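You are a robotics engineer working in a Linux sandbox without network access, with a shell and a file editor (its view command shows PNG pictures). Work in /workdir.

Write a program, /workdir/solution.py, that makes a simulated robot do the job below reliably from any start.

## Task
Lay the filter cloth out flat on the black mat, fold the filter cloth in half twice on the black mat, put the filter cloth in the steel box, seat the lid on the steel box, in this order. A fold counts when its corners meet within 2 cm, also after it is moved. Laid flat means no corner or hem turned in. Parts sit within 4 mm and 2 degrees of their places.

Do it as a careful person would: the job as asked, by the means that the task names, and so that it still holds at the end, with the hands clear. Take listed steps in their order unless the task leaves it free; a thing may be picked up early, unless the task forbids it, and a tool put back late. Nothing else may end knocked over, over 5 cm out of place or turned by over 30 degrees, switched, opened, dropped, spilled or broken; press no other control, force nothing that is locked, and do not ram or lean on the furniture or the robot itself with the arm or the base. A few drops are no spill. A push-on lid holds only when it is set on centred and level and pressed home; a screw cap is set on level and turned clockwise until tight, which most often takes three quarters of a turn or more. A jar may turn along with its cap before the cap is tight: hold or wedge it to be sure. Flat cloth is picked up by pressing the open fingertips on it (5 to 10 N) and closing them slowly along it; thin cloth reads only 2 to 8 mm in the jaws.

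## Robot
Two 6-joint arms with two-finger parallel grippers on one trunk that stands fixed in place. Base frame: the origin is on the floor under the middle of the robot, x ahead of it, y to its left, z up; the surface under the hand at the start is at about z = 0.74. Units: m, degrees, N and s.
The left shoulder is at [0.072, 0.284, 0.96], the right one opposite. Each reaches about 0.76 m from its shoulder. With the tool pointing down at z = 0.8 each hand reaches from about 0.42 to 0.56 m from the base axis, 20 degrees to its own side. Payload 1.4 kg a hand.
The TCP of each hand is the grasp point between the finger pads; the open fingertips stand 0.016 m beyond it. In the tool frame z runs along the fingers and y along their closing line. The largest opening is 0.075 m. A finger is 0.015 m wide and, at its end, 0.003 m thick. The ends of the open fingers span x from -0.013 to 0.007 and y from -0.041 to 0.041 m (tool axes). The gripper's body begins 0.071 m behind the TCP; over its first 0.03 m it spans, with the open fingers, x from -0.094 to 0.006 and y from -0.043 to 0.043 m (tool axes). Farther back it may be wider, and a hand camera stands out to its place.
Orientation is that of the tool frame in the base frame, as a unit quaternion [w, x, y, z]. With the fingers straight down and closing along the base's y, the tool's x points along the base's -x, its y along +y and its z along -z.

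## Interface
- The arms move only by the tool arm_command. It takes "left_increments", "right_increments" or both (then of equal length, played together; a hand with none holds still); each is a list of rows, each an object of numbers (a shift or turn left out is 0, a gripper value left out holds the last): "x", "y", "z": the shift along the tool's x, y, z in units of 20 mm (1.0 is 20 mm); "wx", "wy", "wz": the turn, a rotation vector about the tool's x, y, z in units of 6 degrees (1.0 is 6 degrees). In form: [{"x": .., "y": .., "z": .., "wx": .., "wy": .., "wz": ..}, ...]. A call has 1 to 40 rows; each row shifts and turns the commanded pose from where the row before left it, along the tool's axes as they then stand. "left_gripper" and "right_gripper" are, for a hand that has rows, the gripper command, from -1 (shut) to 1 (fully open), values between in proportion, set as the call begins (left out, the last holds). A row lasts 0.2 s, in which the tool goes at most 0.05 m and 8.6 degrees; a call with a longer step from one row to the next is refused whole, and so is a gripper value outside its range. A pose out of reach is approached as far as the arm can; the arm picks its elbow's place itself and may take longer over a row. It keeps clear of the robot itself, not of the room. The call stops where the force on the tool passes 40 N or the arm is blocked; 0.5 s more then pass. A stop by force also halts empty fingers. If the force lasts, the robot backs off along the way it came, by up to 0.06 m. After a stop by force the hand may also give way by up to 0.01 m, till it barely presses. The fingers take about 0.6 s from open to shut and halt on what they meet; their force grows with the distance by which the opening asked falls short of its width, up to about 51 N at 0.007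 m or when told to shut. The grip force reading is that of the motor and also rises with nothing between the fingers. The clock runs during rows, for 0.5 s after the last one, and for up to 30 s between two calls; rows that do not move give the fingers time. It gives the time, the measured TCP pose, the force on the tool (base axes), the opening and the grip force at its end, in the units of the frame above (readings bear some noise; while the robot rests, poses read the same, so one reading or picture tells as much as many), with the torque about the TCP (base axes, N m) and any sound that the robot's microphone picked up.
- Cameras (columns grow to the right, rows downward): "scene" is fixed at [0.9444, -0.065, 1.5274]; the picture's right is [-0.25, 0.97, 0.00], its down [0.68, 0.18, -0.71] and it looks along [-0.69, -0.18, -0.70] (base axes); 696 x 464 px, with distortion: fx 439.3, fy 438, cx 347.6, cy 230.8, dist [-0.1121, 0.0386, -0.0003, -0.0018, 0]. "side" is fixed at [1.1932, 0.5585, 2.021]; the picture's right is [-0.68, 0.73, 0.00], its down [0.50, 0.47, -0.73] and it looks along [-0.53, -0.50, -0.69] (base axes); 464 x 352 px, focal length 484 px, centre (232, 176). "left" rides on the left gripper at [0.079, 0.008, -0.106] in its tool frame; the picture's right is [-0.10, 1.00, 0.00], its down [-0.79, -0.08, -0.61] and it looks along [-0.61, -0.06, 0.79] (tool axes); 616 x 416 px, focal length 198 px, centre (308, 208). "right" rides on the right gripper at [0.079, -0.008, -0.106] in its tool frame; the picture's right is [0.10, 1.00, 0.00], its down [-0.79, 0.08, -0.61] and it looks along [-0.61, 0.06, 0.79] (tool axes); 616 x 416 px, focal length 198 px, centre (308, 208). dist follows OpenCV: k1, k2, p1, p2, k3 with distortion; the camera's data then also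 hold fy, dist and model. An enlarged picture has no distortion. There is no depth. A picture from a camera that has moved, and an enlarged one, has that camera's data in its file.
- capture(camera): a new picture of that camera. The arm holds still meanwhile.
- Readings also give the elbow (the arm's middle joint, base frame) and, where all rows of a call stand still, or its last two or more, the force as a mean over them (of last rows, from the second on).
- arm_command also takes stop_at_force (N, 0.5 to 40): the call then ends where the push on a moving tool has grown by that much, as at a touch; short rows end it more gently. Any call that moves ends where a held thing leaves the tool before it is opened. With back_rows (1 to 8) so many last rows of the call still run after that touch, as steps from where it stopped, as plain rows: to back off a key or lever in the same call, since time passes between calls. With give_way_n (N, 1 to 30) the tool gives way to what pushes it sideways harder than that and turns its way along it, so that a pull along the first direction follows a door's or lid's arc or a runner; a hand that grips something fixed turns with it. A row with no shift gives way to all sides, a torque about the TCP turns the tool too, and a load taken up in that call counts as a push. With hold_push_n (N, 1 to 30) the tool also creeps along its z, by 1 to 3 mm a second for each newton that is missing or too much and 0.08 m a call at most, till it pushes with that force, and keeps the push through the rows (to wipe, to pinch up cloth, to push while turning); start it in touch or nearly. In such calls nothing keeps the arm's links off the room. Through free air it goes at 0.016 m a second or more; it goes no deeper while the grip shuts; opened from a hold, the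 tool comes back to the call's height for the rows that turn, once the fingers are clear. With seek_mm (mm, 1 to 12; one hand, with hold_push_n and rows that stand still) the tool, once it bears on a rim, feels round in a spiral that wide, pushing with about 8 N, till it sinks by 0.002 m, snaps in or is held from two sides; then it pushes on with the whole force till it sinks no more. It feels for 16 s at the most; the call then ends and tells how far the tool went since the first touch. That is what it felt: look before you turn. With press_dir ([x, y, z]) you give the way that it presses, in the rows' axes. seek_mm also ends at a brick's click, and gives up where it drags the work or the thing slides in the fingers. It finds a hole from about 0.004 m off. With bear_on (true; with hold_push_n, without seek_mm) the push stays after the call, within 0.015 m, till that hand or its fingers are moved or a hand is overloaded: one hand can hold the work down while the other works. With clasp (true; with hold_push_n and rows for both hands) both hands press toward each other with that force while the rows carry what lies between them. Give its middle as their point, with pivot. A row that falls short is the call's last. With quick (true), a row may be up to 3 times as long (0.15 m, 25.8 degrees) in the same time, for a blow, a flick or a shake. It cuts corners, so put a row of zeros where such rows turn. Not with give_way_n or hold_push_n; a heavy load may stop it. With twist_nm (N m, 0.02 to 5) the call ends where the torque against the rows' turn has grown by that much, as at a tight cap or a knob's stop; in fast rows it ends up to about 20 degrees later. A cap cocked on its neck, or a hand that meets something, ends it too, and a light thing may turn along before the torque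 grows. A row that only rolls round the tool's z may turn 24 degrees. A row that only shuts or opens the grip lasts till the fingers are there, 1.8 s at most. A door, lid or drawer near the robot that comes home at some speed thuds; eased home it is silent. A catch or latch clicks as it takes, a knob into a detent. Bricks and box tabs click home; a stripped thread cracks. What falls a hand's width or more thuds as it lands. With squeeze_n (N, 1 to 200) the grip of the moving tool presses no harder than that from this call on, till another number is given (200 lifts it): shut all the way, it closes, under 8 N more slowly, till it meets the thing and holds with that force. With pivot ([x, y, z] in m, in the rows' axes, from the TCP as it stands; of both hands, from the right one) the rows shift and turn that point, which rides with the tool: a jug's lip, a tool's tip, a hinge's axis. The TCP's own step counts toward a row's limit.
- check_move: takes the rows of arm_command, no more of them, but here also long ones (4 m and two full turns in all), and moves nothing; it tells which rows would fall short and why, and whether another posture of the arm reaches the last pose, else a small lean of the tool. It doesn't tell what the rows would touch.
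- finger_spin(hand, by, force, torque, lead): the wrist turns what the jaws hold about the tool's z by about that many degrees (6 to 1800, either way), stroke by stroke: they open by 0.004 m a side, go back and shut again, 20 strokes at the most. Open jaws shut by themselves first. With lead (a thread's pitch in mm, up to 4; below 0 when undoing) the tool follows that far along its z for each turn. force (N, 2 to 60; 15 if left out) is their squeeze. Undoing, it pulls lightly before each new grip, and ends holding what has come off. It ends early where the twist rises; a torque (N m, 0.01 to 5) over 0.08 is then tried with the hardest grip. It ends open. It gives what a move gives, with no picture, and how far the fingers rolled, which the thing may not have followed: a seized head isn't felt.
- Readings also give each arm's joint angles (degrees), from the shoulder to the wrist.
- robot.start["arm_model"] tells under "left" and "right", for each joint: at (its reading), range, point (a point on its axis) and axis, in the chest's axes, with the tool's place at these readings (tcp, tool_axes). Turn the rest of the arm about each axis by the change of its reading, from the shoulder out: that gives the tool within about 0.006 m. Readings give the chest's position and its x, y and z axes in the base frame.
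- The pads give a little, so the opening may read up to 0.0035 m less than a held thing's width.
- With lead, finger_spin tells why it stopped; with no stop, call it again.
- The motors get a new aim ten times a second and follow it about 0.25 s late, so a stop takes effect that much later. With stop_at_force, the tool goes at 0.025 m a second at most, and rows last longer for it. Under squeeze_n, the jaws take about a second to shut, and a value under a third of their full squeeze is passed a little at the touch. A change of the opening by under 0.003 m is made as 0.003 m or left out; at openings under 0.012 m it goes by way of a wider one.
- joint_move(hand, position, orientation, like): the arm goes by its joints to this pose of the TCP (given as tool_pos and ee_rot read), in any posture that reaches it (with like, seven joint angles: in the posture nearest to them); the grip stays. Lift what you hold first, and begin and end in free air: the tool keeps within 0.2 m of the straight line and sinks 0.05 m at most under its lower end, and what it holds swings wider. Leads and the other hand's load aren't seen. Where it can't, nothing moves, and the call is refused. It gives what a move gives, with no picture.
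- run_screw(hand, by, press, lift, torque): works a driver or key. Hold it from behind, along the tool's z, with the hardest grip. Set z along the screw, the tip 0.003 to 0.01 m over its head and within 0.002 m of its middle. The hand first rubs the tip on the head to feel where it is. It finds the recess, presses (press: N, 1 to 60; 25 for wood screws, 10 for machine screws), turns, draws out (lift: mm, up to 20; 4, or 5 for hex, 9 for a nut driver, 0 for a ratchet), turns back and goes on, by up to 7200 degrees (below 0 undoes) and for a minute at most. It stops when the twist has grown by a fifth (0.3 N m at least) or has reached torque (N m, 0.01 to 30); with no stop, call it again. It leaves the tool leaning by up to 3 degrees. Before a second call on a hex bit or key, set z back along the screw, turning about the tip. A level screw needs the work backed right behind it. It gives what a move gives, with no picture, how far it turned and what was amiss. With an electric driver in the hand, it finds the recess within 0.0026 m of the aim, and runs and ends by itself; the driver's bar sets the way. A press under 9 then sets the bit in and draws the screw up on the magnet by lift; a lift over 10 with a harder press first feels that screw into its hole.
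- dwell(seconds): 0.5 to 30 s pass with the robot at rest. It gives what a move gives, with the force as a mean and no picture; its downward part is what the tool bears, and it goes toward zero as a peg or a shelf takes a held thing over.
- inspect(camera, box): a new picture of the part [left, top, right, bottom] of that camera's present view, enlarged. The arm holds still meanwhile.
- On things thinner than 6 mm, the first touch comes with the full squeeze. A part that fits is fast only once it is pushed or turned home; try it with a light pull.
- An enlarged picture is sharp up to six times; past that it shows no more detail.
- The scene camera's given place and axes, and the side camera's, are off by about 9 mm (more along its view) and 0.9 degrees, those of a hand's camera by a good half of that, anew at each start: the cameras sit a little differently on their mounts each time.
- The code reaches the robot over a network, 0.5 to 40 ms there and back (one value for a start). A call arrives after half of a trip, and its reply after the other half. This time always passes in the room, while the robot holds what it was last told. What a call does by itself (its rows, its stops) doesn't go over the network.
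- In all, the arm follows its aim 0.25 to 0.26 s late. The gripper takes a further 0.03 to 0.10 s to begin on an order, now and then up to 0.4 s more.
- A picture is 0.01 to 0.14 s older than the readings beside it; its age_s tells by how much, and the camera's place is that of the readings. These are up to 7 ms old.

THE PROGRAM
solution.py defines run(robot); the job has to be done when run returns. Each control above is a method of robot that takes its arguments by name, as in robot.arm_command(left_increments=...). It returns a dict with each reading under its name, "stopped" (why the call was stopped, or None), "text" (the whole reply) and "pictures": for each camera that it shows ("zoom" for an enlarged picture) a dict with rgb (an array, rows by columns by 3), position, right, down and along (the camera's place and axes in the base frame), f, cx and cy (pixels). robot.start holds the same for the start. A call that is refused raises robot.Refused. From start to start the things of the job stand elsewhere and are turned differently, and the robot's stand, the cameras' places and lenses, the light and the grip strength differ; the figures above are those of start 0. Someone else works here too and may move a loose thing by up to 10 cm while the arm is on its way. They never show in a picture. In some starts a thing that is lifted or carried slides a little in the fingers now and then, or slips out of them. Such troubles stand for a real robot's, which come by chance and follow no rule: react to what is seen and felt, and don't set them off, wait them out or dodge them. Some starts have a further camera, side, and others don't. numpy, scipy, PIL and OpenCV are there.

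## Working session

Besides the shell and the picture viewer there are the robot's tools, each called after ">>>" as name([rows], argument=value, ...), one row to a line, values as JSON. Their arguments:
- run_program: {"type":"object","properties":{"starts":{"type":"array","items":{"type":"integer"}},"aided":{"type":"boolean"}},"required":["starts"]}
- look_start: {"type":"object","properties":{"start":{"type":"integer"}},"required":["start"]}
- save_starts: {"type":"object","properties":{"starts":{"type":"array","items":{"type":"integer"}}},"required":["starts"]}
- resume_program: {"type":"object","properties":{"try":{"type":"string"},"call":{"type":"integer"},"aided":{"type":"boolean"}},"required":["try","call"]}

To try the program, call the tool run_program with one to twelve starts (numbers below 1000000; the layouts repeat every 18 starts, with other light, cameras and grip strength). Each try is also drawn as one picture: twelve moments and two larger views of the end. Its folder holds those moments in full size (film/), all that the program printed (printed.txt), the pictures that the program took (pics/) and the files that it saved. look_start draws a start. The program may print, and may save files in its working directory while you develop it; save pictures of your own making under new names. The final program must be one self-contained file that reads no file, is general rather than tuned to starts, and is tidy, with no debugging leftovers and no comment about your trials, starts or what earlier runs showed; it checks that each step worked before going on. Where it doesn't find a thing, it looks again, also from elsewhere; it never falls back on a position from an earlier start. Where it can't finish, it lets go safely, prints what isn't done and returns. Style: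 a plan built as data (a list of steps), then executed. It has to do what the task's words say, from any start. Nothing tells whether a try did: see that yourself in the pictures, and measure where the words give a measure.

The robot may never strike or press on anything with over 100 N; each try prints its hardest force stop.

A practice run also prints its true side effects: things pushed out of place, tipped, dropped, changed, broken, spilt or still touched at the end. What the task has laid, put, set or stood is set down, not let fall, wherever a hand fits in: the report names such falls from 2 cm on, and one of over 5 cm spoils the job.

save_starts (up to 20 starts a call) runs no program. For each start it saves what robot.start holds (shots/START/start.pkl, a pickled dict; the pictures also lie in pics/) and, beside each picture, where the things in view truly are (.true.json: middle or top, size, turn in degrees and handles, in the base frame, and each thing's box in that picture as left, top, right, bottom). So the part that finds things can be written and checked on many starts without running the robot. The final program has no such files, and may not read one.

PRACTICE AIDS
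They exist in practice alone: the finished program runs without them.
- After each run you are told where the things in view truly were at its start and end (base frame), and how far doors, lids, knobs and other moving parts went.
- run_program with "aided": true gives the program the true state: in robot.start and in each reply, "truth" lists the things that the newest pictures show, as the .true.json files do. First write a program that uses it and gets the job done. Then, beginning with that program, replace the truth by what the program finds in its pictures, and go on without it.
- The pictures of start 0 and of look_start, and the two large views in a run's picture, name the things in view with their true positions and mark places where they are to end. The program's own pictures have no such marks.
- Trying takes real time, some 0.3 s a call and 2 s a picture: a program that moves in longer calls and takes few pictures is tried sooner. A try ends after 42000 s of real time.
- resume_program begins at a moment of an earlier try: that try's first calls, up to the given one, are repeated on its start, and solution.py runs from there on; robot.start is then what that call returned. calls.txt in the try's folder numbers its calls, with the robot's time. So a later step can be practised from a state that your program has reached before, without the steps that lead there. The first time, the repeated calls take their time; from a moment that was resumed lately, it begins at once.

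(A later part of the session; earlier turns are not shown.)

```bash
cd /workdir && ls src dev | head -150 && wc -l src/*.py && cat src/i_box.py
```

```text
dev:
an1.py
an10.py
an100.py
an101.py
an102.py
an103.py
an104.py
an105.py
an106.py
an107.py
an108.py
an109.py
an11.py
an110.py
an111.py
an112.py
an113.py
an12.py
an13.py
an14.py
an15.py
an16.py
an17.py
an18.py
an19.py
an2.py
an20.py
an21.py
an22.py
an23.py
an24.py
an25.py
an26.py
an27.py
an28.py
an29.py
an3.py
an30.py
an31.py
an32.py
an33.py
an34.py
an35.py
an36.py
an37.py
an38.py
an4.py
an40.py
an41.py
an42.py
an43.py
an44.py
an45.py
an46.py
an47.py
an48.py
an49.py
an5.py
an50.py
an51.py
an52.py
an53.py
an54.py
an55.py
an56.py
an57.py
an58.py
an59.py
an6.py
an60.py
an61.py
an62.py
an63.py
an64.py
an65.py
an66.py
an67.py
an68.py
an69.py
an7.py
an70.py
an71.py
an72.py
an73.py
an74.py
an75.py
an76.py
an77.py
an78.py
an79.py
an8.py
an80.py
an81.py
an82.py
an83.py
an84.py
an85.py
an86.py
an87.py
an88.py
an89.py
an9.py
an90.py
an91.py
an92.py
an93.py
an94.py
an95.py
an96.py
an97.py
an98.py
an99.py
base0.py
build.py
caldata.pkl
calls.py
calres.pkl
cond.py
dry.py
dry15.py
dry16.py
dry18.py
dry19.py
dry20.py
dry21.py
dry22.py
e1.py
ed.py
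f1feas.py
f2l.py
f2views.pkl
fake.py
fc
folds.pkl
harness.py
i_box_swing.py
k1.py
k2.py
k3.py
k4.py
k5.py
k6.py
k7.py
k8.py
k9.py
kin.py
last.sh
lay.py
limits.pkl
   150 src/a_geometry.py
   173 src/b_pictures.py
   167 src/c_survey.py
   378 src/d_motion.py
    53 src/e_setup.py
   188 src/f_cloth_vision.py
   173 src/f_steel_vision.py
   330 src/g_cloth_hands.py
   451 src/h_cloth_steps.py
    43 src/i_box.py
   228 src/j_lid.py
   104 src/y_job.py
    11 src/z_run.py
  2449 total


# ---------------------------------------------------------------- into the box

BOX_LIFTING = ((0.008, 0.03, 5), (0.03, 0.06, 10))
BOX_HANGING = ((0.1, 0.14, 30), (0.16, 0.235, 40), (0.16, 0.27, 20))
BOX_TRAILING = ((0.165, 0.27, 20), (0.15, 0.2, 20), (0.07, 0.135, 25), (0.02, 0.07, 36), (0, 0.025, 36))


def box_cloth(job):
    """Scoop up the four loose corners together, hang the cloth by them, and trail it along the box's diagonal."""
    rig, box, hand = job.rig, job.box, job.rig.right
    corner = job.cloth.quad(job.site.ahead)[0 if job.hem_side > 0 else 3]
    options = [scoop for scoop in scoop_options(hand, corner, 4, (0,), (0,)) if direction(scoop.facing) @ job.site.ahead > 0]
    if not options:
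        raise Failed('the folded cloth is out of reach')
    scoop = options[0]
    if not take(rig, [scoop], 0.02):
        raise Failed('the folded cloth cannot be taken')
    if not rig.line({hand: scoop.lifting(BOX_LIFTING)}, speed=0.1) or left_behind(rig, scoop, 0.19):
        lay_back(rig, [scoop])
        raise Spoilt('a layer was left behind')
    yaw = wrap(box.yaw + np.pi / 4 - heading(scoop.bisector), np.pi / 2)
    way = -direction(heading(scoop.bisector) + yaw)
    route = scoop.lifting(BOX_HANGING)
    for back, height, lean in BOX_TRAILING:
        route.append(hand.reach(at(box.middle + (0.073 - back) * way, height),
                                tipped(way, rad(lean)) @ about_z(yaw) @ scoop.axes, route[-1], np.r_[left_of(way), 0]))
    for part in (slice(0, 4), slice(4, None)):
        if not rig.line({hand: route[part]}, speed=0.14) or hand.width < HOLDING:
            raise Spoilt('the cloth was lost on the way')
        stage_fold(part.start, [scoop])
    let_go(rig, [hand], 0.022)


def boxed(job):
    """Whether the cloth shows in the box's opening, and nowhere outside it."""
    grid = Grid(job.box.middle - 0.2, job.box.middle + 0.2, 0.002)
    beyond = job.box.outside(grid.xy)
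    shown = [grid.draw(view, cloth_pixels(view) & ~view.hidden, MAT_Z + BOX_RIM) > 0.5 for view in job.views]
    inside, outside = ([(cloth & part).sum() * grid.step ** 2 for cloth in shown] for part in (beyond < 0, beyond > 0.005))
    note('boxed', np.array(inside) * 10, np.array(outside) * 10)
    return max(inside) > 0.008 and min(sorted(outside)[-2:]) < 0.0004
```

```bash
cd /workdir && cat src/g_cloth_hands.py
```

```text
# ---------------------------------------------------------------- handling the cloth

CLOTH_SIDE = 0.318
LAYER = 0.002
SCOOP_OPENINGS = {1: 0.034, 2: 0.04, 4: 0.058}
SCOOP_STEPS = {1: 0.0013, 2: 0.0024, 4: 0.005}
SCOOP_LEADS = {1: 0.0, 2: 0.008, 4: 0.012}
SCOOP_DEPTH = 0.62
JAW_SPEED = 0.026
PRESS_FORCE = 2.0
HOVER = 0.09
HOLDING = 0.0011
DOUBLED = 0.00205


def side_of(hand):
    return 1 if hand.name == 'left' else -1


def upright(hand, tip, facing=None, tilt=0.0):
    """Joint angles for this place with the fingers pointing down as nearly as they can, facing so or as now."""
    way = hand.outward(tip)
    roll = np.clip(hand.q[5] if facing is None else facing - way, JOINT_LOW[5], JOINT_HIGH[5])
    guess = np.r_[hand.joints(tip, grip_axes(way, tilt))[:5], roll]
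    return hand.reach(tip, grip_axes(way + roll, tilt, way), guess, np.r_[left_of(direction(way)), 0])


def watch_pose(hand, xy):
    """A pose high by the shoulder from which the hand's camera sees this place clear of the fingers."""
    way, far = hand.outward(xy), norm(xy - hand.foot[:2])
    tilt = np.clip(np.arctan2(far - 0.13, 0.45) - rad(8), rad(12), rad(45))
    return upright(hand, at(hand.foot[:2] + 0.24 * direction(way), 0.33), way, tilt)


def park_pose(hand):
    """A pose off to the arm's own side, out of the other's way and of the cameras' view."""
    way = hand.outward((0, 0)) / 4 + side_of(hand) * rad(55)
    return upright(hand, at(hand.foot[:2] + 0.27 * direction(way), 0.3), way, rad(20))


def tipped(toward, angle):
    """The turn that tips this level direction downward."""
    return turn(np.r_[left_of(toward), 0] * angle)


class Scoop:
    """A grasp in which one finger holds the cloth down and the other sweeps a corner over the mat up against it."""

    press, aims, margin, narrowest, slide, across, thinnest = 3.0, 2, 0.006, 0.014, 0.85, 0.0, HOLDING

    def __init__(self, hand, xy, bisector, layers, swing, side, least_tilt):
        self.hand, self.bisector, self.layers, self.least_tilt = hand, bisector, layers, least_tilt
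        self.opening, self.step, self.lead = SCOOP_OPENINGS[layers], SCOOP_STEPS[layers], SCOOP_LEADS[layers]
        self.swing = swing
        self.inward = direction(heading(bisector) + self.across + swing)
        self.facing = hand.outward(xy) + wrap(heading(self.inward) + side * np.pi / 2 - hand.outward(xy))
        self.aim_at(xy)

    def aim_at(self, xy):
        """Take this as the place to be grasped, and tilt the fingers until the arm has room to spare there."""
        hand, self.xy = self.hand, xy
        for self.tilt in np.arange(self.least_tilt, rad(49), rad(2)):
            self.place()
            self.axes = grip_axes(self.facing, self.tilt)
            self.q = hand.joints(at(self.middle), self.leaning(0))
            lifted = hand.joints(at(self.pinch, 0.015), self.leaning(1))
            self.possible = hand.can_take(self.q) and joint_room(lifted) > rad(2)
            if self.possible and min(self.q[2], lifted[2]) > ELBOW_SPARE:
                break
        fingers = hand.fingers(self.q, self.opening)
        self.possible = self.possible and all(thing.gaps(fingers).min() > 0.004 for thing in hand.obstacles.values())
        self.balls = hand.balls(self.q)
        self.cost = (self.tilt / rad(30)) ** 2 + (self.swing / rad(25)) ** 2

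    def place(self):
        """Set where the open fingers come down, and where they meet."""
        heel = min(self.tilt / rad(12), 1) * 0.008 * direction(self.facing)
        self.middle = (self.xy + heel + self.inward * (self.opening / 2 - self.margin)
                       + self.opening / 2 * (self.bisector - self.inward * (self.inward @ self.bisector)))
        self.pinch = self.middle + self.opening / 2 * self.inward

    @property
    def home(self):
        """Where the shut jaws put the corner back as it lay."""
        return self.xy + SCOOP_DEPTH * self.opening * self.bisector

    def leaning(self, shut):
        """Axes that keep the outer finger on the mat and the inner one on the cloth when the jaws are so far shut."""
        return tipped(self.inward, -self.step / max((1 - shut) * self.opening, self.narrowest)) @ self.axes

    def pose(self, height, xy=None, shut=0.0):
        drop = self.step * min((1 - shut) * self.opening / self.narrowest, 1)
        tip = at(self.middle if xy is None else xy, height + 0.005 * np.sin(self.tilt) + drop / 2)
        return self.hand.reach(tip, self.leaning(shut), self.q, self.axes[:, 1])

    def sighted(self, view, within):
        """Where a view from close by shows the place to be taken; None if it is not there."""
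        outline = cloth_outline([view])
        if not len(outline.points):
            return None
        corners = [corner.handle for corner in outline.corners if corner.inward @ self.bisector > 0.3]
        places = sorted(corners, key=lambda xy: norm(xy - self.xy)) + [outline.points[outline.nearest(self.xy)]]
        return next((xy for xy in places if norm(xy - self.xy) < within), None)

    def aimed(self, view, within):
        xy = self.sighted(view, within)
        if xy is not None:
            self.aim_at(xy)
        return xy is not None

    def miss(self):
        return self.hand.tip[:2] - self.middle

    def amiss(self, rig):
        return not -0.007 < self.miss() @ self.inward < 0.004 or norm(self.miss()) > 0.008

    def sweeping(self, shares):
        """Joint aims with which the sticking joints slide the fingers to their meeting place, as the jaws shut so far."""
        hand, start = self.hand, self.hand.tip[:2]
        path = np.array([self.pose(-0.003, start + shut * (self.pinch - start), shut) for shut in shares])
        moves, usual = path[-1] - path[0], stiction(hand.q)
        ways = np.where(np.abs(moves) > rad(0.5), np.sign(moves), np.sign(hand.aim - hand.q))
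        pull = hand.bearing(np.r_[self.inward, 0])
        pull = pull * self.lead / norm(hand.pose(hand.q + pull)[0] - hand.tip)
        hand.goal, hand.load = path[-1], hand.load + pull
        return list(path + hand.load + ways * usual * np.where(ways * hand.load < 0, self.slide, 1))

    def lifting(self, stops):
        """Joint angles for stops that are so far inward of the pinch, so high, and point so far toward the cloth."""
        route = [self.hand.q]
        for inward, height, lean in stops:
            route.append(self.hand.reach(at(self.pinch + inward * self.bisector, height),
                                         tipped(self.bisector, -rad(lean)) @ self.axes, route[-1], self.axes[:, 0]))
        return route[1:]

    def hem(self, toward):
        """The heading of the corner's hem that runs more nearly that way."""
        angle = wrap(heading(toward) - heading(self.bisector))
        return heading(toward) - angle + np.copysign(np.pi / 4, angle)

    def carrying(self, hem, yaw, over, bend):
        """Axes that keep a line of this heading level, the cloth yawed, turned over about it and bent at the tips."""
        body = left_of(direction(hem)) * np.sign(left_of(direction(hem)) @ self.bisector)
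        return about_z(yaw) @ tipped(body, over) @ tipped(self.inward, bend - np.pi / 2) @ self.axes


class TipScoop(Scoop):
    """A scoop of a square corner whose tip is turned in."""

    def sighted(self, view, within):
        outline = cloth_outline([view])
        corner = outline.square_corner(outline.nearest(self.xy)) if len(outline.points) > 200 else None
        if corner and corner.doubt < 20 and norm(corner.handle - self.xy) < within:
            return corner.handle
        return super().sighted(view, within)


class EdgeScoop(Scoop):
    """A scoop of a place on the cloth's edge, the bisector standing square to it."""

    def sighted(self, view, within):
        outline = cloth_outline([view])
        xy = outline.crossing(self.xy, self.bisector) if len(outline.points) else None
        return xy if xy is not None and norm(xy - self.xy) < within else None


class Pinch(Scoop):
    """A grasp in which both fingers press on the cloth, either side of the bisector, and gather it up."""

    press, aims, across, inset = 7.0, 1, np.pi / 2, 0.05

    def place(self):
        self.middle = self.pinch = self.xy + self.inset * self.bisector
        self.step = 0.0


class LinePinch(Pinch, EdgeScoop):
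    """A pinch at the end of a printed line."""

    aims, inset = 4, 0.018

    def amiss(self, rig):
        """Whether the fingertips, where they have come down, are off the edge or off the line between them."""
        across, tip = left_of(self.bisector), self.hand.tip
        line = printed_line([rig.glance(self.hand)], tip[:2], self.bisector, (0.0, 0.02), tip[2] - MAT_Z, 0.009)
        note('   line', self.hand.name[0], None if line is None else np.array([(line - self.xy) @ across, (tip[:2] - line) @ across]))
        if line is not None:
            self.xy = self.xy + ((line - self.xy) @ across) * across
            self.place()
        return not -0.007 < self.miss() @ self.bisector < 0.004 or abs(self.miss() @ across) > 0.0015


class Stroke(Scoop):
    """A press on the top layer, from which the fingertips draw it along the bisector."""

    press, aims = 2.0, 1

    def place(self):
        self.middle = self.pinch = self.xy
        self.opening, self.step, self.lead = 0.018, 0.0, 0.0

    def draw(self, rig, length):
        """Aim farther and farther along, until the fingertips have slid so far; then lift them."""
        hand, start, ahead = self.hand, self.hand.tip[:2], length
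        while (left := length - (hand.tip[:2] - start) @ self.bisector) > 0.0015 and ahead < length + 0.03:
            self.pinch, ahead = start + ahead * self.bisector, ahead + max(0.6 * left, 0.002)
            rig.command({hand: list(np.linspace(hand.aim, self.sweeping([0, 1])[-1], 4)[1:])})
            note('   drawn', np.array([(hand.tip[:2] - start) @ self.bisector, (hand.tip[:2] - start) @ left_of(self.bisector), hand.tip[2] - MAT_Z]))
        rig.line({hand: [self.pose(0.04, hand.tip[:2])]}, speed=0.08)


def scoop_options(hand, corner, layers=1, tilts=(0,), swings=(0, 15, -15, 30, -30), kind=Scoop):
    """The scoops of this corner that the hand can make, the easiest first."""
    options = [kind(hand, corner.xy, corner.inward, layers, rad(swing), side, rad(tilt))
               for swing in swings for side in (1, -1) for tilt in tilts]
    return sorted((scoop for scoop in options if scoop.possible), key=lambda scoop: scoop.cost)


def touch_down(rig, scoops):
    """Set the open fingertips on their places, again where they miss."""
    rig.line({s.hand: [s.pose(0.024)] for s in scoops}, rows=3)
    astray, leads = scoops, dict.fromkeys(scoops, 0.0)
    for left in reversed(range(scoops[0].aims)):
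        rig.line({s.hand: [s.pose(0.009, s.middle + leads[s])] for s in astray}, rows=2)
        rig.line({s.hand: [s.pose(-0.003, s.middle + leads[s])] for s in astray}, speed=0.02,
                 loads={s.hand: s.hand.bearing(-s.press * UP) for s in astray})
        note(' miss', *[np.array([s.miss() @ s.bisector, s.miss() @ left_of(s.bisector)]) for s in astray])
        astray = [s for s in astray if s.amiss(rig)]
        if not left or not astray:
            break
        leads = {s: leads[s] - 0.7 * s.miss() for s in astray}
        rig.line({s.hand: [s.pose(0.02, s.middle + leads[s])] for s in astray}, rows=2)


def sweep(rig, scoops):
    """Shut the jaws slowly while each hand follows the place where its fingers are to meet."""
    closed = JAW_SPEED * ROW_TIME * np.arange(max(s.opening for s in scoops) / JAW_SPEED / ROW_TIME + 2)
    aims = {s.hand: s.sweeping(np.minimum(closed / s.opening, 1)) for s in scoops}
    rig.command({hand: list(np.linspace(hand.aim, path[0], 3)[1:]) for hand, path in aims.items()})
    stage_scoop('ready', scoops)
    rig.command({hand: path[1:] for hand, path in aims.items()}, **rig.set_jaws(dict.fromkeys(aims, 0.0)), squeeze_n=30)
    if max(hand.width for hand in aims) > 0.006:
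        rig.rest(0.5)
    note('  swept', *[f'w{s.hand.width * 1e4:.0f} lag {(s.pinch - s.hand.tip[:2]) @ s.inward * 1e3:.0f} z{(s.hand.tip[2] - MAT_Z) * 1e3:.1f}' for s in scoops])
    stage_scoop('shut', scoops)
    for scoop in scoops:
        scoop.pinch = scoop.hand.tip[:2]
    rig.line({s.hand: [s.pose(0.016, s.pinch, 1)] for s in scoops}, speed=0.1)


def take(rig, scoops, within=0.025):
    """Look closely, set the open fingers down and sweep the cloth up; whether all hands hold it."""
    idle = {hand: park_pose(hand) for hand in rig.hands if all(s.hand is not hand for s in scoops) and hand.opening}
    for tried, steeper in enumerate((1.0, 1.4, 0.5)):
        if not rig.travel({s.hand: s.pose(HOVER) for s in scoops} | idle, openings={s.hand: s.opening for s in scoops}):
            return False
        idle = {}
        for scoop in scoops:
            scoop.step *= steeper
            if not scoop.aimed(rig.look(scoop.hand.name), within + 0.01 * tried):
                note('aim failed')
                return False
        touch_down(rig, scoops)
        note(*[f'press {s.hand.name[0]} {(s.xy * 1e3).round()} in {np.degrees(heading(s.inward)):.0f} face {np.degrees(s.facing):.0f} tilt {np.degrees(s.tilt):.0f} z{(s.hand.tip[2] - MAT_Z) * 1e3:.0f} off {s.miss() @ s.bisector * 1e3:.0f},{s.miss() @ left_of(s.bisector) * 1e3:.0f} F{s.hand.force[2]:.0f} step {s.step * 1e3:.1f} |' for s in scoops])
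        stage_scoop('down', scoops)
        sweep(rig, scoops)
        stage_scoop('held', scoops)
        scoops = [s for s in scoops if s.hand.width < s.thinnest]
        if not scoops:
            return True
        rig.line({s.hand: [s.pose(0.008, s.home, 1)] for s in scoops}, speed=0.05)
        let_go(rig, [scoop.hand for scoop in scoops])
    return False


def left_behind(rig, scoop, beyond):
    """Whether a layer sticks out so far beyond the outer finger, now that the hand has lifted the corner."""
    view, (tip, axes) = rig.glance(scoop.hand), scoop.hand.pose()
    outer = -axes[:, 1] * np.sign(scoop.axes[:2, 1] @ scoop.inward)
    edge = largest_patch(cloth_pixels(view))[0][:, ::-1]
    stage_left(scoop, ((view.rays(edge) - unit(tip - view.place)) @ outer).max(initial=0))
    return ((view.rays(edge) - unit(tip - view.place)) @ outer > beyond).sum() > 5


def lay_back(rig, scoops):
    """Put scooped corners back where they lay."""
    rig.line({s.hand: [s.pose(0.035, s.pinch, 1), s.pose(0.01, s.home, 1)] for s in scoops}, speed=0.1)
    let_go(rig, [scoop.hand for scoop in scoops])


def let_go(rig, hands, opening=0.018):
    """Open the fingers a little and draw them back off the cloth."""
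    rig.grip(dict.fromkeys(hands, opening), rows=2)
    routes = {}
    for hand in hands:
        tip, axes = hand.pose()
        routes[hand] = [hand.reach(tip - back * axes[:, 2] + up * UP, axes, hand.q)
                        for back, up in ((0.024, 0.006), (0.04, 0.03))]
    rig.line(routes, speed=0.12)


def pinch_anywhere(rig, outline):
    """Pinch the cloth up where it is deepest and a hand gets at it; that hand, or None."""
    depth = cv2.distanceTransform(np.uint8(outline.mask), cv2.DIST_L2, 3)[::12, ::12]
    cells = np.argwhere(depth > 8)
    for xy in TABLE_GRID.place(12 * cells[np.argsort(-depth[tuple(cells.T)])])[:80]:
        hand = min(rig.hands, key=lambda hand: norm(xy - hand.foot[:2]))
        low, high = (upright(hand, at(xy, height), hand.outward(xy)) for height in (0.002, 0.12))
        clear = all(thing.gaps(hand.fingers(low, 0.04)).min() > 0.006 for thing in rig.obstacles.values())
        if clear and not rig.obstacles['lid'].outside(xy) < 0 and norm(hand.pose(low)[0] - at(xy)) < 0.006:
            rig.travel({hand: high, rig.other(hand): park_pose(rig.other(hand))}, openings={hand: 0.04})
            rig.line({hand: [upright(hand, at(xy, 0.03))]}, speed=0.12)
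            rig.line({hand: [low]}, speed=0.03, loads={hand: hand.bearing(-PRESS_FORCE * UP, low)})
            rig.grip({hand: 0.0}, rows=9, squeeze_n=30)
            rig.line({hand: [high]}, speed=0.12)
            return hand if hand.width > HOLDING else None
    return None


def put_down(rig):
    """Lower whatever the hands still hold to just over the mat, and let it go."""
    for hand in rig.hands:
        if hand.opening == 0 and hand.width > HOLDING and hand.tip[2] > MAT_Z + 0.04:
            side = side_of(hand)
            place = np.clip(hand.tip[:2] * [1, side], [-0.12, 0.08], [0.05, 0.14]) * [1, side]
            rig.line({hand: [upright(hand, at(place, 0.015))]}, speed=0.15)
        if hand.opening == 0:
            let_go(rig, [hand], 0.03)
```

```bash
cd /workdir && cat src/h_cloth_steps.py
```

```text
# ---------------------------------------------------------------- spreading

LAYING = ((0.3, 0.295, 85, -35), (0.2, 0.19, 70, -5), (0.11, 0.09, 45, 20), (0.05, 0.035, 20, 40), (0, 0.014, 0, 50))
STRAIGHTENING = ((0.008, 0.035, 20), (0.045, 0.075, 40), (0.09, 0.085, 40), (0.048, 0.072, 40), (0.016, 0.036, 40),
                 (0.007, 0.022, 40))
MOST_MENDS = 2
SHOVELLING = ((0.03, 0.04, -30), (0.03, 0.004, -30), (-0.03, 0.004, -30), (-0.04, 0.03, -30))


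class Site:
    """Where the cloth is to lie: its middle, and the way that leads from its near hem to its far one."""

    def __init__(self, middle, ahead):
        self.middle, self.ahead, self.left = np.array(middle), direction(ahead), left_of(direction(ahead))

    def xy(self, ahead, left=0.0):
        return self.middle + ahead * self.ahead + left * self.left


def choose_site(rig):
    between = (rig.left.foot + rig.right.foot)[:2] / 2
    near, rightmost = (between[0] + 0.245, 0.012) if between[0] > -0.45 else (-0.205, 0.025)
    return Site((near + CLOTH_SIDE / 2, np.clip(between[1], rightmost, 0.03)), 0.0)


class Hold:
    """A corner in the jaws, and how the hand must turn to lay the cloth ahead of it on the site."""

    def __init__(self, scoop, toward, site):
        self.scoop, self.hand, self.hem = scoop, scoop.hand, scoop.hem(toward)
        self.yaw = heading(toward) - self.hem + wrap(heading(-side_of(self.hand) * site.left) - heading(toward))
        self.flips = direction(heading(scoop.bisector) + self.yaw) @ site.ahead < 0

    def joints(self, tip, share, steep, bend, guess):
        """For the cloth turned so far to the site, falling away ahead so steeply and bent so at the fingertips."""
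        over, bend = (np.pi - steep, -bend) if self.flips else (steep, bend)
        yaw = share * self.yaw
        return self.hand.reach(tip, self.scoop.carrying(self.hem, yaw, over, bend), guess,
                               np.r_[direction(self.hem + yaw), 0])

    def strain(self, site):
        """How far the wrist would fall short of keeping the hem untwisted."""
        lying = self.scoop.facing + self.yaw - self.flips * side_of(self.hand) * np.pi / 2
        hanging = lying + side_of(self.hand) * np.pi / 4
        rolls = [facing - self.hand.outward(site.xy(ahead, side_of(self.hand) * 0.14))
                 for facing, ahead in ((hanging, 0.2), (lying, -0.15))]
        return sum((max(abs(roll) - rad(112), 0) / rad(60)) ** 2 for roll in rolls)


def best_pair(job, corners, limit):
    """The cheapest scoops of two corners, by the left hand and the right, that keep the arms apart."""
    def cost(hold):
        return hold.scoop.cost + min(hold.strain(job.site), 2.5) + 2 * (nearly_open and not hold.flips)

    nearly_open = job.cloth.area > 0.7 * CLOTH_SIDE ** 2
    choices = [[(cost(Hold(s, other.xy - corner.xy, job.site)), s) for s in scoop_options(hand, corner)]
               for hand, corner, other in zip(job.rig.hands, corners, corners[::-1])]
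    pairs = sorted(((a + b, s, t) for a, s in choices[0] for b, t in choices[1]), key=lambda pair: pair[0])
    return next(((cost, [s, t]) for cost, s, t in pairs if cost < limit and gap_between(s.balls, t.balls) > 0.03),
                (np.inf, None))


def shunning(corner, shunned):
    return sum(cost for xy, cost in shunned if norm(corner.xy - xy) < 0.03)


def choose_hem(job):
    """Scoops for the two pointed places of the outline that most likely span a whole hem."""
    def corner_cost(corner):
        return min(corner.doubt, 12) / 4 + min(corner.blunt / 0.012, 1) + shunning(corner, job.shunned)

    outline = job.cloth
    pairs = [(corner_cost(a) + corner_cost(b) + abs(norm(a.xy - b.xy) - CLOTH_SIDE + 0.01) / 0.04
              + min(outline.bulge(a.xy, b.xy) / 0.03, 2), a, b)
             for a, b in permutations(outline.corners, 2)
             if norm(a.xy - b.xy) > 0.18 and unit(a.xy - b.xy) @ job.site.left > -0.35]
    best = (np.inf, None)
    for cost, *corners in sorted(pairs, key=lambda pair: pair[0]):
        extra, scoops = best_pair(job, corners, 2 * (best[0] - cost)) if cost < best[0] else (0, None)
        if scoops:
            best = (cost + extra / 2, scoops)
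    note('hem cost', float(best[0]))
    return best[1]


def choose_corner(rig, outline, shunned):
    """A scoop, by the left hand if it can, of the place of the outline that is most likely a corner."""
    options = [(min(corner.doubt, 30) / 3 + scoop.cost + 4 * (hand is rig.right) + 2 * shunning(corner, shunned), scoop)
               for corner in outline.corners for hand in rig.hands for scoop in scoop_options(hand, corner)[:1]]
    return [min(options, key=lambda option: option[0])[1]] if options else None


def trail_out(rig, site, hand):
    """Hang the cloth by one corner and trail it over the mat, which brings its other corners out."""
    side = side_of(hand)
    start, end = site.xy(0.14, 0.02 - 0.17 * side), site.xy(-0.11, 0.03 + 0.16 * side)
    facing = hand.outward(site.middle)
    rise = [upright(hand, at((hand.tip[:2] + start) / 2, 0.28)), upright(hand, at(start, 0.46), facing)]
    fall = [upright(hand, at(start + share * (end - start), height), facing)
            for share, height in ((0.14, 0.39), (0.8, 0.09), (1, 0.012))]
    if rig.line({hand: rise}, speed=0.25) and rig.line({hand: fall}, speed=0.18):
        let_go(rig, [hand], 0.03)


def hang_and_lay(rig, site, scoops):
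    """Lift the cloth by two places, draw it taut, and lay it out toward the robot; how the hands hold it."""
    left, right = rig.hands
    holds = [Hold(s, t.xy - s.xy, site) for s, t in (scoops, scoops[::-1])]
    middle, across = (left.tip + right.tip)[:2] / 2, (left.tip - right.tip)[:2]
    swing, span = wrap(heading(site.left) - heading(across)), norm(across)
    front = max(0.01 - CLOTH_SIDE / 2, 0.033 - MAT_HALF[0] - site.middle @ site.ahead)
    top = site.xy(front + 0.34)

    def lead(stops, **options):
        routes = {hand: [hand.q] for hand in rig.hands}
        for xy, width, height, share, steep, bend in stops:
            way = direction(heading(across) + share * swing)
            for hold in holds:
                tip = at(xy + side_of(hold.hand) * width / 2 * way, height)
                routes[hold.hand].append(hold.joints(tip, share, steep(hold), bend(hold), routes[hold.hand][-1]))
        if not rig.line({hand: route[1:] for hand, route in routes.items()}, **options):
            raise Failed('a corner was lost on the way')

    def rising(share):
        return (lambda hold: np.pi / 2 * (2 - share if hold.flips else share),
                lambda hold: (1 - share) * np.pi / 2 * (-1 if hold.flips else 1) - share * rad(45))

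    def fixed(steep, bend):
        return lambda hold: rad(steep), lambda hold: rad(bend)

    lead([(middle + share ** 2 * (top - middle), max(0.96 * span, share * 0.2), 0.02 + 0.32 * share ** 0.7, share,
           *rising(share ** 0.6)) for share in (0.1, 0.25, 0.5, 0.75, 1)], speed=0.22)
    for _ in range(8):
        span = norm(left.tip - right.tip)
        lead([(top, span + 0.03, 0.34, 1, *rising(1))], speed=0.05)
        if norm(left.tip - right.tip) < span + 0.018:
            break
    span = norm(left.tip - right.tip)
    note('taut', float(span), 'flips', [h.flips for h in holds], [round(np.degrees(h.yaw)) for h in holds])
    aside = np.array([max(-0.13 - site.xy(front)[0], 0.02), 0.035]) * (span > CLOTH_SIDE + 0.035)
    lead([(site.xy(front + ahead) + aside * (1 - ahead / 0.3), span + 0.008, height, 1, *fixed(steep, bend))
          for ahead, height, steep, bend in LAYING], speed=0.16)
    stage('laid', scoops)
    return holds


def flaw(outline, site):
    """How far the outline is from the whole square lying on the mat; under 1, no hem is turned in."""
    if outline.area < 0.8 * CLOTH_SIDE ** 2:
        return np.inf
    quad = outline.quad(site.ahead)
    sides = [(a.xy, b.xy, 0.028 + 1.3 * max(a.blunt, b.blunt)) for a, b in zip(quad, quad[1:] + quad[:1])]
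    note('quad', 'sides', np.array([norm(a - b) for a, b, _ in sides]), 'bulge', np.array([outline.bulge(*side) for side in sides]), 'blunt', np.array([c.blunt for c in quad]), 'angle', [round(np.degrees(c.angle)) for c in quad])
    return max([(1 - outline.area / CLOTH_SIDE ** 2) / 0.04]
               + [max(c.blunt / 0.042, (np.abs(c.xy) - MAT_HALF).max() / 0.02) for c in quad]
               + [max((CLOTH_SIDE - norm(a - b)) / 0.016, outline.bulge(a, b, skip) / 0.012) for a, b, skip in sides])


def missing_tip(job, corner):
    """How much of the corner's tip is missing, judged by how wide it ends in enlarged pictures."""
    rig, spot, missing = job.rig, [at(corner.xy + 0.025 * corner.inward)], []
    for view in [rig.zoom(view, spot, 0.065) for view in job.views if view.camera in HANDS] + rig.fixed_views(spot, 0.065):
        points = cloth_outline([view]).points - corner.xy
        points = points[norm(points, axis=1) < 0.035]
        if len(points) > 30:
            depth, aside = points @ corner.inward, points @ left_of(corner.inward)
            missing.append(np.mean([np.ptp(aside[depth < depth.min() + cut]) / 2 - cut for cut in (0.002, 0.004, 0.006)]))
    stage_tip(job, corner, missing)
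    return np.median(missing) if missing and corner.blunt < 0.016 else corner.blunt


def mends(job, corner):
    return sum(norm(corner.xy - xy) < 0.06 for xy in job.mended)


def turned_tips(job):
    """The corners of the open cloth whose tips stand up or are turned in, the near ones first."""
    if job.tips is None:
        quad = job.cloth.quad(job.site.ahead)
        missing = [missing_tip(job, corner) for corner in quad]
        short = [max(part, corner.blunt - 0.005) for corner, part in zip(quad, missing)]
        slack = 0.0007 * job.tries[flatten_tips]
        job.tips = [quad[k] for k in (0, 3, 1, 2)
                    if missing[k] > 0.0072 + slack or k in (0, 3) and not mends(job, quad[k]) and short[k] > 0.0052 + slack]
    return job.tips


def lies_open(job):
    return flaw(job.cloth, job.site) < min(0.8 + 0.05 * job.tries[spread_cloth], 1.3)


def lies_flat(job):
    return lies_open(job) and not turned_tips(job)


def lay_by(job, scoops):
    """Take the cloth by these two places and lay it out; whether it could be taken."""
    rig, site = job.rig, job.site
    if not take(rig, scoops, 0.035):
        return False
    doubled = [hold for hold in hang_and_lay(rig, site, scoops) if hold.hand.width > DOUBLED]
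    job.mended, job.shovelled = MOST_MENDS * [hold.hand.tip[:2] for hold in doubled if not hold.flips], False
    job.shunned = [(hand.tip[:2], 1.0) for hand in rig.hands]
    let_go(rig, rig.hands)
    return True


def spread_cloth(job):
    """One round of spreading: lay the cloth out by a hem or, where none shows, trail it out by a corner."""
    rig, site, outline = job.rig, job.site, job.cloth
    if not len(outline.points):
        raise Failed('the cloth is not in view')
    heap = outline.area < 0.035 and np.ptp(outline.points, axis=0).max() < 0.27 or outline.middle[1] > 0.2
    stuck = job.lays >= 3 and outline.area < 0.9 * CLOTH_SIDE ** 2
    scoops = not heap and not stuck and choose_hem(job) or choose_corner(rig, outline, job.shunned)
    if not scoops or job.misses >= 3:
        hand, job.shunned, job.lays, job.misses = pinch_anywhere(rig, outline), [], 0, 0
        return hand and trail_out(rig, site, hand)
    if len(scoops) == 2 and lay_by(job, scoops):
        job.lays, job.misses = job.lays + 1, 0
    elif len(scoops) == 1 and take(rig, scoops, 0.035):
        trail_out(rig, site, scoops[0].hand)
        job.shunned, job.lays, job.misses = [], 0, 0
    else:
        job.shunned, job.misses = job.shunned + [(scoop.xy, 3.0) for scoop in scoops], job.misses + 1


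def straighten_tip(job, corner):
    """Scoop up a tip that is turned up and in, let the cloth's weight bend it back, and lay it down again."""
    rig = job.rig
    options = [scoop for hand in rig.hands for scoop in scoop_options(hand, corner, kind=TipScoop)]
    scoop = min(options, key=lambda scoop: scoop.cost, default=None)
    job.mended.append(corner.xy)
    if not scoop or not take(rig, [scoop], 0.025):
        raise Failed('the tip cannot be taken')
    doubled = scoop.hand.width > DOUBLED
    rig.line({scoop.hand: scoop.lifting(STRAIGHTENING)}, speed=0.12)
    stage('mended', [scoop])
    let_go(rig, [scoop.hand])
    if doubled and not job.shovelled:
        job.shovelled = True
        stage_snap('before shovel', scoop.hand)
        rig.line({scoop.hand: scoop.lifting(SHOVELLING)}, speed=0.07, openings={scoop.hand: 0.0})


def turn_over(job):
    """Lay the open cloth out anew by its far corners."""
    scoops = best_pair(job, job.cloth.quad(job.site.ahead)[1:3], np.inf)[1] or choose_hem(job)
    if not scoops or not lay_by(job, scoops):
        raise Failed('the cloth cannot be turned over')


def flatten_tips(job):
    """Straighten a near tip; one that is far or tucked under is got at by turning the cloth over."""
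    for corner in turned_tips(job):
        near = (corner.xy - job.cloth.middle) @ job.site.ahead < 0
        if near and mends(job, corner) < MOST_MENDS:
            return straighten_tip(job, corner)
    return turn_over(job)


# ---------------------------------------------------------------- folding

End = namedtuple('End', 'xy inward')
HANG_HEIGHT = 0.178
SAGGING = np.array([1, 1.06])
TRAILING = ((0.255, 0.164, -5, 45), (0.23, 0.148, -5, 42), (0.175, 0.135, -5, 40), (0.12, 0.113, -5, 40),
            (0.072, 0.08, -5, 45), (0.025, 0.03, 0, 48), (0, 0.012, 0, 50))


def line_ends(job, along):
    """The two ends of the printed line that halves the cloth and runs about that way, the one behind first."""
    along, middle = job.cloth.squared(along), cv2.minAreaRect(np.float32(job.cloth.points))[0]
    half = np.ptp(job.cloth.points @ along) / 2
    places = [printed_line(job.views, middle - half * way, way, (0.02, 0.06), LAYER, 0.025) for way in (along, -along)]
    if any(xy is None for xy in places):
        raise Failed('the line to fold on does not show')
    along = unit(places[1] - places[0])
    return [End(job.cloth.crossing(xy, along), way) for xy, way in zip(places, (along, -along))]


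def line_pinch(hand, end, ahead, tilt):
    """A pinch of this end of the line, the fingers pointing ahead by this tilt at least; or None."""
    options = scoop_options(hand, end, 1, (tilt,), (0,), LinePinch)
    return next((pinch for pinch in options if direction(pinch.facing) @ ahead > 0), None)


def lead_line(rig, grips, way, stops, speed):
    """Lead the pinches through stops that give each its place, its height and how far it points against the way."""
    routes = {grip.hand: [grip.hand.q] for grip in grips}
    for stop in stops:
        for grip, (xy, height, trailing) in zip(grips, stop):
            axes = tipped(way, rad(trailing)) @ about_z(wrap(heading(way) - heading(grip.inward), np.pi)) @ grip.axes
            routes[grip.hand].append(grip.hand.reach(at(xy, height), axes, routes[grip.hand][-1], np.r_[left_of(way), 0]))
    went = rig.line({hand: route[1:] for hand, route in routes.items()}, speed)
    if not went and len(stops) > 1 or min(hand.width for hand in routes) < HOLDING:
        raise Failed('the cloth was lost on the way')


def folding_place(job):
    """Where the middle of the cloth is to lie once folded: ahead between the arms, and clear of the box."""
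    site, between = job.site, (job.rig.left.foot + job.rig.right.foot)[:2] / 2
    clear = np.clip(0.333 - (between - job.box.middle) @ site.left, 0, 0.05)
    return site.xy(-0.003, (between - site.middle) @ site.left + clear)


def line_grips(job):
    """The side that the cloth is best laid down toward, and the near and the far pinch for that."""
    rig, ahead, place = job.rig, job.site.ahead, folding_place(job)
    near_end, far_end = line_ends(job, ahead)
    plans = []
    for hand in rig.hands:
        grips = [line_pinch(rig.other(hand), near_end, ahead, 6), line_pinch(hand, far_end, ahead, 36)]
        cost = norm(far_end.xy - hand.foot[:2]) + 2 * norm(place - hand.foot[:2]) - 10 * limp_side(job, side_of(hand))
        plans += [(cost, side_of(hand), grips)] if all(grips) else []
    if not plans:
        raise Failed('the line is out of reach')
    return min(plans, key=lambda plan: plan[0])[1:]


def limp_side(job, side):
    """Whether the near corner on this side lies on the limp diagonal, whose tips are the easier to get under."""
    return side * sum(twill(view, job.cloth, job.site.ahead) for view in job.views if view.camera not in HANDS) <= 0


def lies_ready(job):
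    """Whether the cloth lies flat, and so that the first fold can bring a limp corner lowest."""
    if not lies_flat(job):
        return False
    with suppress(Failed):
        return job.tries[turn_over] >= 2 or limp_side(job, line_grips(job)[0])
    return True


def draw_even(rig, hand, place):
    """Draw the top layer toward the fold here, as it comes to lie too far out where the fingers stood upright."""
    for stroke in scoop_options(hand, place, 2, (0,), (0,), Stroke)[:1]:
        rig.travel({hand: stroke.pose(0.04)})
        stage_stroke(stroke)
        touch_down(rig, [stroke])
        stroke.draw(rig, 0.007)


def fold_once(job):
    """Lift the cloth by its middle line, so that both halves hang from it, and lay them down on one side."""
    rig, ahead, (side, (near, far)) = job.rig, job.site.ahead, line_grips(job)
    grips, way, job.hem_side, job.setbacks = [near, far], side * job.site.left, -side, 0
    note('  limp', limp_side(job, 1), stage_limpness(job) > 0, 'hem', job.hem_side, 'plans', 1)
    if not take(rig, [far], 0.015):
        raise Failed('the line cannot be taken')
    lead_line(rig, [far], way, [[(far.pinch, 0.02, 40)]], 0.1)
    if not take(rig, [near], 0.015):
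        raise Failed('the line cannot be taken')
    start = np.array([near.pinch, far.pinch])
    end = folding_place(job) + CLOTH_SIDE / 4 * way
    halves = np.outer([-0.5, 0.5], ahead)
    top = end - TRAILING[0][0] * way + norm(start[1] - start[0]) * halves
    lead_line(rig, grips, way, [zip(start + share * (top - start), rise * HANG_HEIGHT * SAGGING, (-12, 42))
                                for share, rise in ((0.05, 0.4), (0.25, 0.8), (0.5, 1), (0.9, 1))], 0.16)
    lead_line(rig, grips, way, [zip(top + 0.02 * halves, TRAILING[0][1] * SAGGING, TRAILING[0][2:])], 0.05)
    span = (far.hand.tip - near.hand.tip)[:2] @ ahead + 0.004
    note('  span', np.array([norm(start[1] - start[0]), span]))
    stage('hanging', grips, 0.17)
    lead_line(rig, grips, way, [zip(end - back * way + span * halves, height * SAGGING, trailing)
                                for back, height, *trailing in TRAILING[1:]], 0.12)
    stage('laid', grips, 0.17)
    spot = near.hand.tip[:2] + 0.02 * ahead - 0.045 * way
    let_go(rig, rig.hands)
    draw_even(rig, near.hand, End(spot, way))


FOLD_INSETS = {True: np.array([0.0145, 0.02]), False: np.array([0.0195, 0.0175])}
FOLD_ARC = ((0.045, 0.075), (0.12, 0.21), (0.3, 0.35), (0.5, 0.39), (0.68, 0.33), (0.83, 0.2), (0.95, 0.06), (1, 0))


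def fold_route(scoop, other, end, arc=FOLD_ARC):
    """Joint angles that carry a scooped corner over to this place, and how badly the arm manages that."""
    hand, hem = scoop.hand, scoop.hem(other.xy - scoop.xy)
    along = direction(hem)
    start = scoop.pinch - 0.004 * scoop.inward
    route, strain = [scoop.q], 0.0
    for share, rise in arc:
        tip = at(start + share * (end - start), 0.015 + rise * norm(end - start))
        over = np.pi - 2 * np.arctan2(rise, share)
        relief = turn([0, scoop.tilt * (0.35 * np.sin(over) + 0.3 * over / np.pi), 0])
        axes = scoop.carrying(hem, 0, over, np.pi / 2 - over * 135 / 180) @ relief
        route.append(hand.reach(tip, axes, route[-1], np.r_[along, 0]))
        place, actual = hand.pose(route[-1])
        strain = max(strain, norm(place - tip) / 0.002 + norm((axes.T - actual.T) @ np.r_[along, 0]) / 0.3)
    return route[1:], strain + norm(turn_vector(axes.T @ actual)) / rad(30)


def plan_fold(rig, corners, goals):
    """The cost and the scoops, by the left hand and the right, that best carry the corners onto the goals."""
    choices = []
    for hand, corner, other, goal in zip(rig.hands, corners, corners[::-1], goals):
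        choices.append([])
        for scoop in scoop_options(hand, corner, 2, (0, 24), (0,)):
            route, strain = fold_route(scoop, other, goal, FOLD_ARC[1::2])
            stops = np.array([scoop.pose(HOVER), scoop.q] + route)
            between = interp1d(range(len(stops)), stops, axis=0)(np.linspace(0, len(stops) - 1, 2 * len(stops) - 1))
            choices[-1].append((scoop.cost + strain, scoop, [hand.balls(q) for q in between]))
    plans = [(a + b + max(0.03 - min(map(gap_between, left_balls, right_balls)), 0) / 0.005, [s, t])
             for a, s, left_balls in choices[0] for b, t, right_balls in choices[1]]
    return min(plans, key=lambda plan: plan[0], default=(np.inf, None))


def fold_again(job):
    """Scoop up the two far corners and carry them over onto the near ones."""
    rig = job.rig
    near_left, far_left, far_right, near_right = job.cloth.quad(job.site.ahead)
    ahead = job.cloth.squared(job.site.ahead)
    goals = [corner.xy + FOLD_INSETS[side == job.hem_side] @ [ahead, -side * left_of(ahead)]
             for corner, side in ((near_left, 1), (near_right, -1))]
    cost, scoops = plan_fold(rig, (far_left, far_right), goals)
    note('fold plan', float(cost), *goals)
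    if not scoops:
        raise Failed('the corners are out of reach')
    loose = scoops[job.hem_side < 0]
    loose.thinnest = DOUBLED
    if not take(rig, scoops, 0.02):
        raise Failed('the corners cannot be taken')
    routes = {s.hand: fold_route(s, t, goal)[0] for s, t, goal in zip(scoops, scoops[::-1], goals)}
    lifted = rig.line({hand: route[:2] for hand, route in routes.items()}, speed=0.12)
    if not lifted or left_behind(rig, loose, 0.13):
        lay_back(rig, scoops)
        raise Spoilt('a layer was left behind')
    if not rig.line({hand: route[2:] for hand, route in routes.items()}, speed=0.12):
        raise Spoilt('a corner was lost on the way')
    rig.settle(rig.hands)
    stage_fold('end', scoops)
    let_go(rig, rig.hands)


def has_shape(outline, short, long):
    """Whether the outline fills a rectangle with these sides; a flap that is off makes it wider or leaves it gaps."""
    if not len(outline.points):
        return False
    sides = sorted(cv2.minAreaRect(np.float32(outline.points))[1])
    note('shape', np.array(sides), 'fill', outline.area / (short * long))
    return sides[0] < short + 0.012 and sides[1] < 1.04 * long + 0.009 and outline.area > 0.84 * short * long


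def folded_once(job):
    return job.setbacks < 3 and has_shape(job.cloth, CLOTH_SIDE / 2, CLOTH_SIDE)


def folded_twice(job):
    return job.setbacks < 3 and has_shape(job.cloth, CLOTH_SIDE / 2, CLOTH_SIDE / 2)
```

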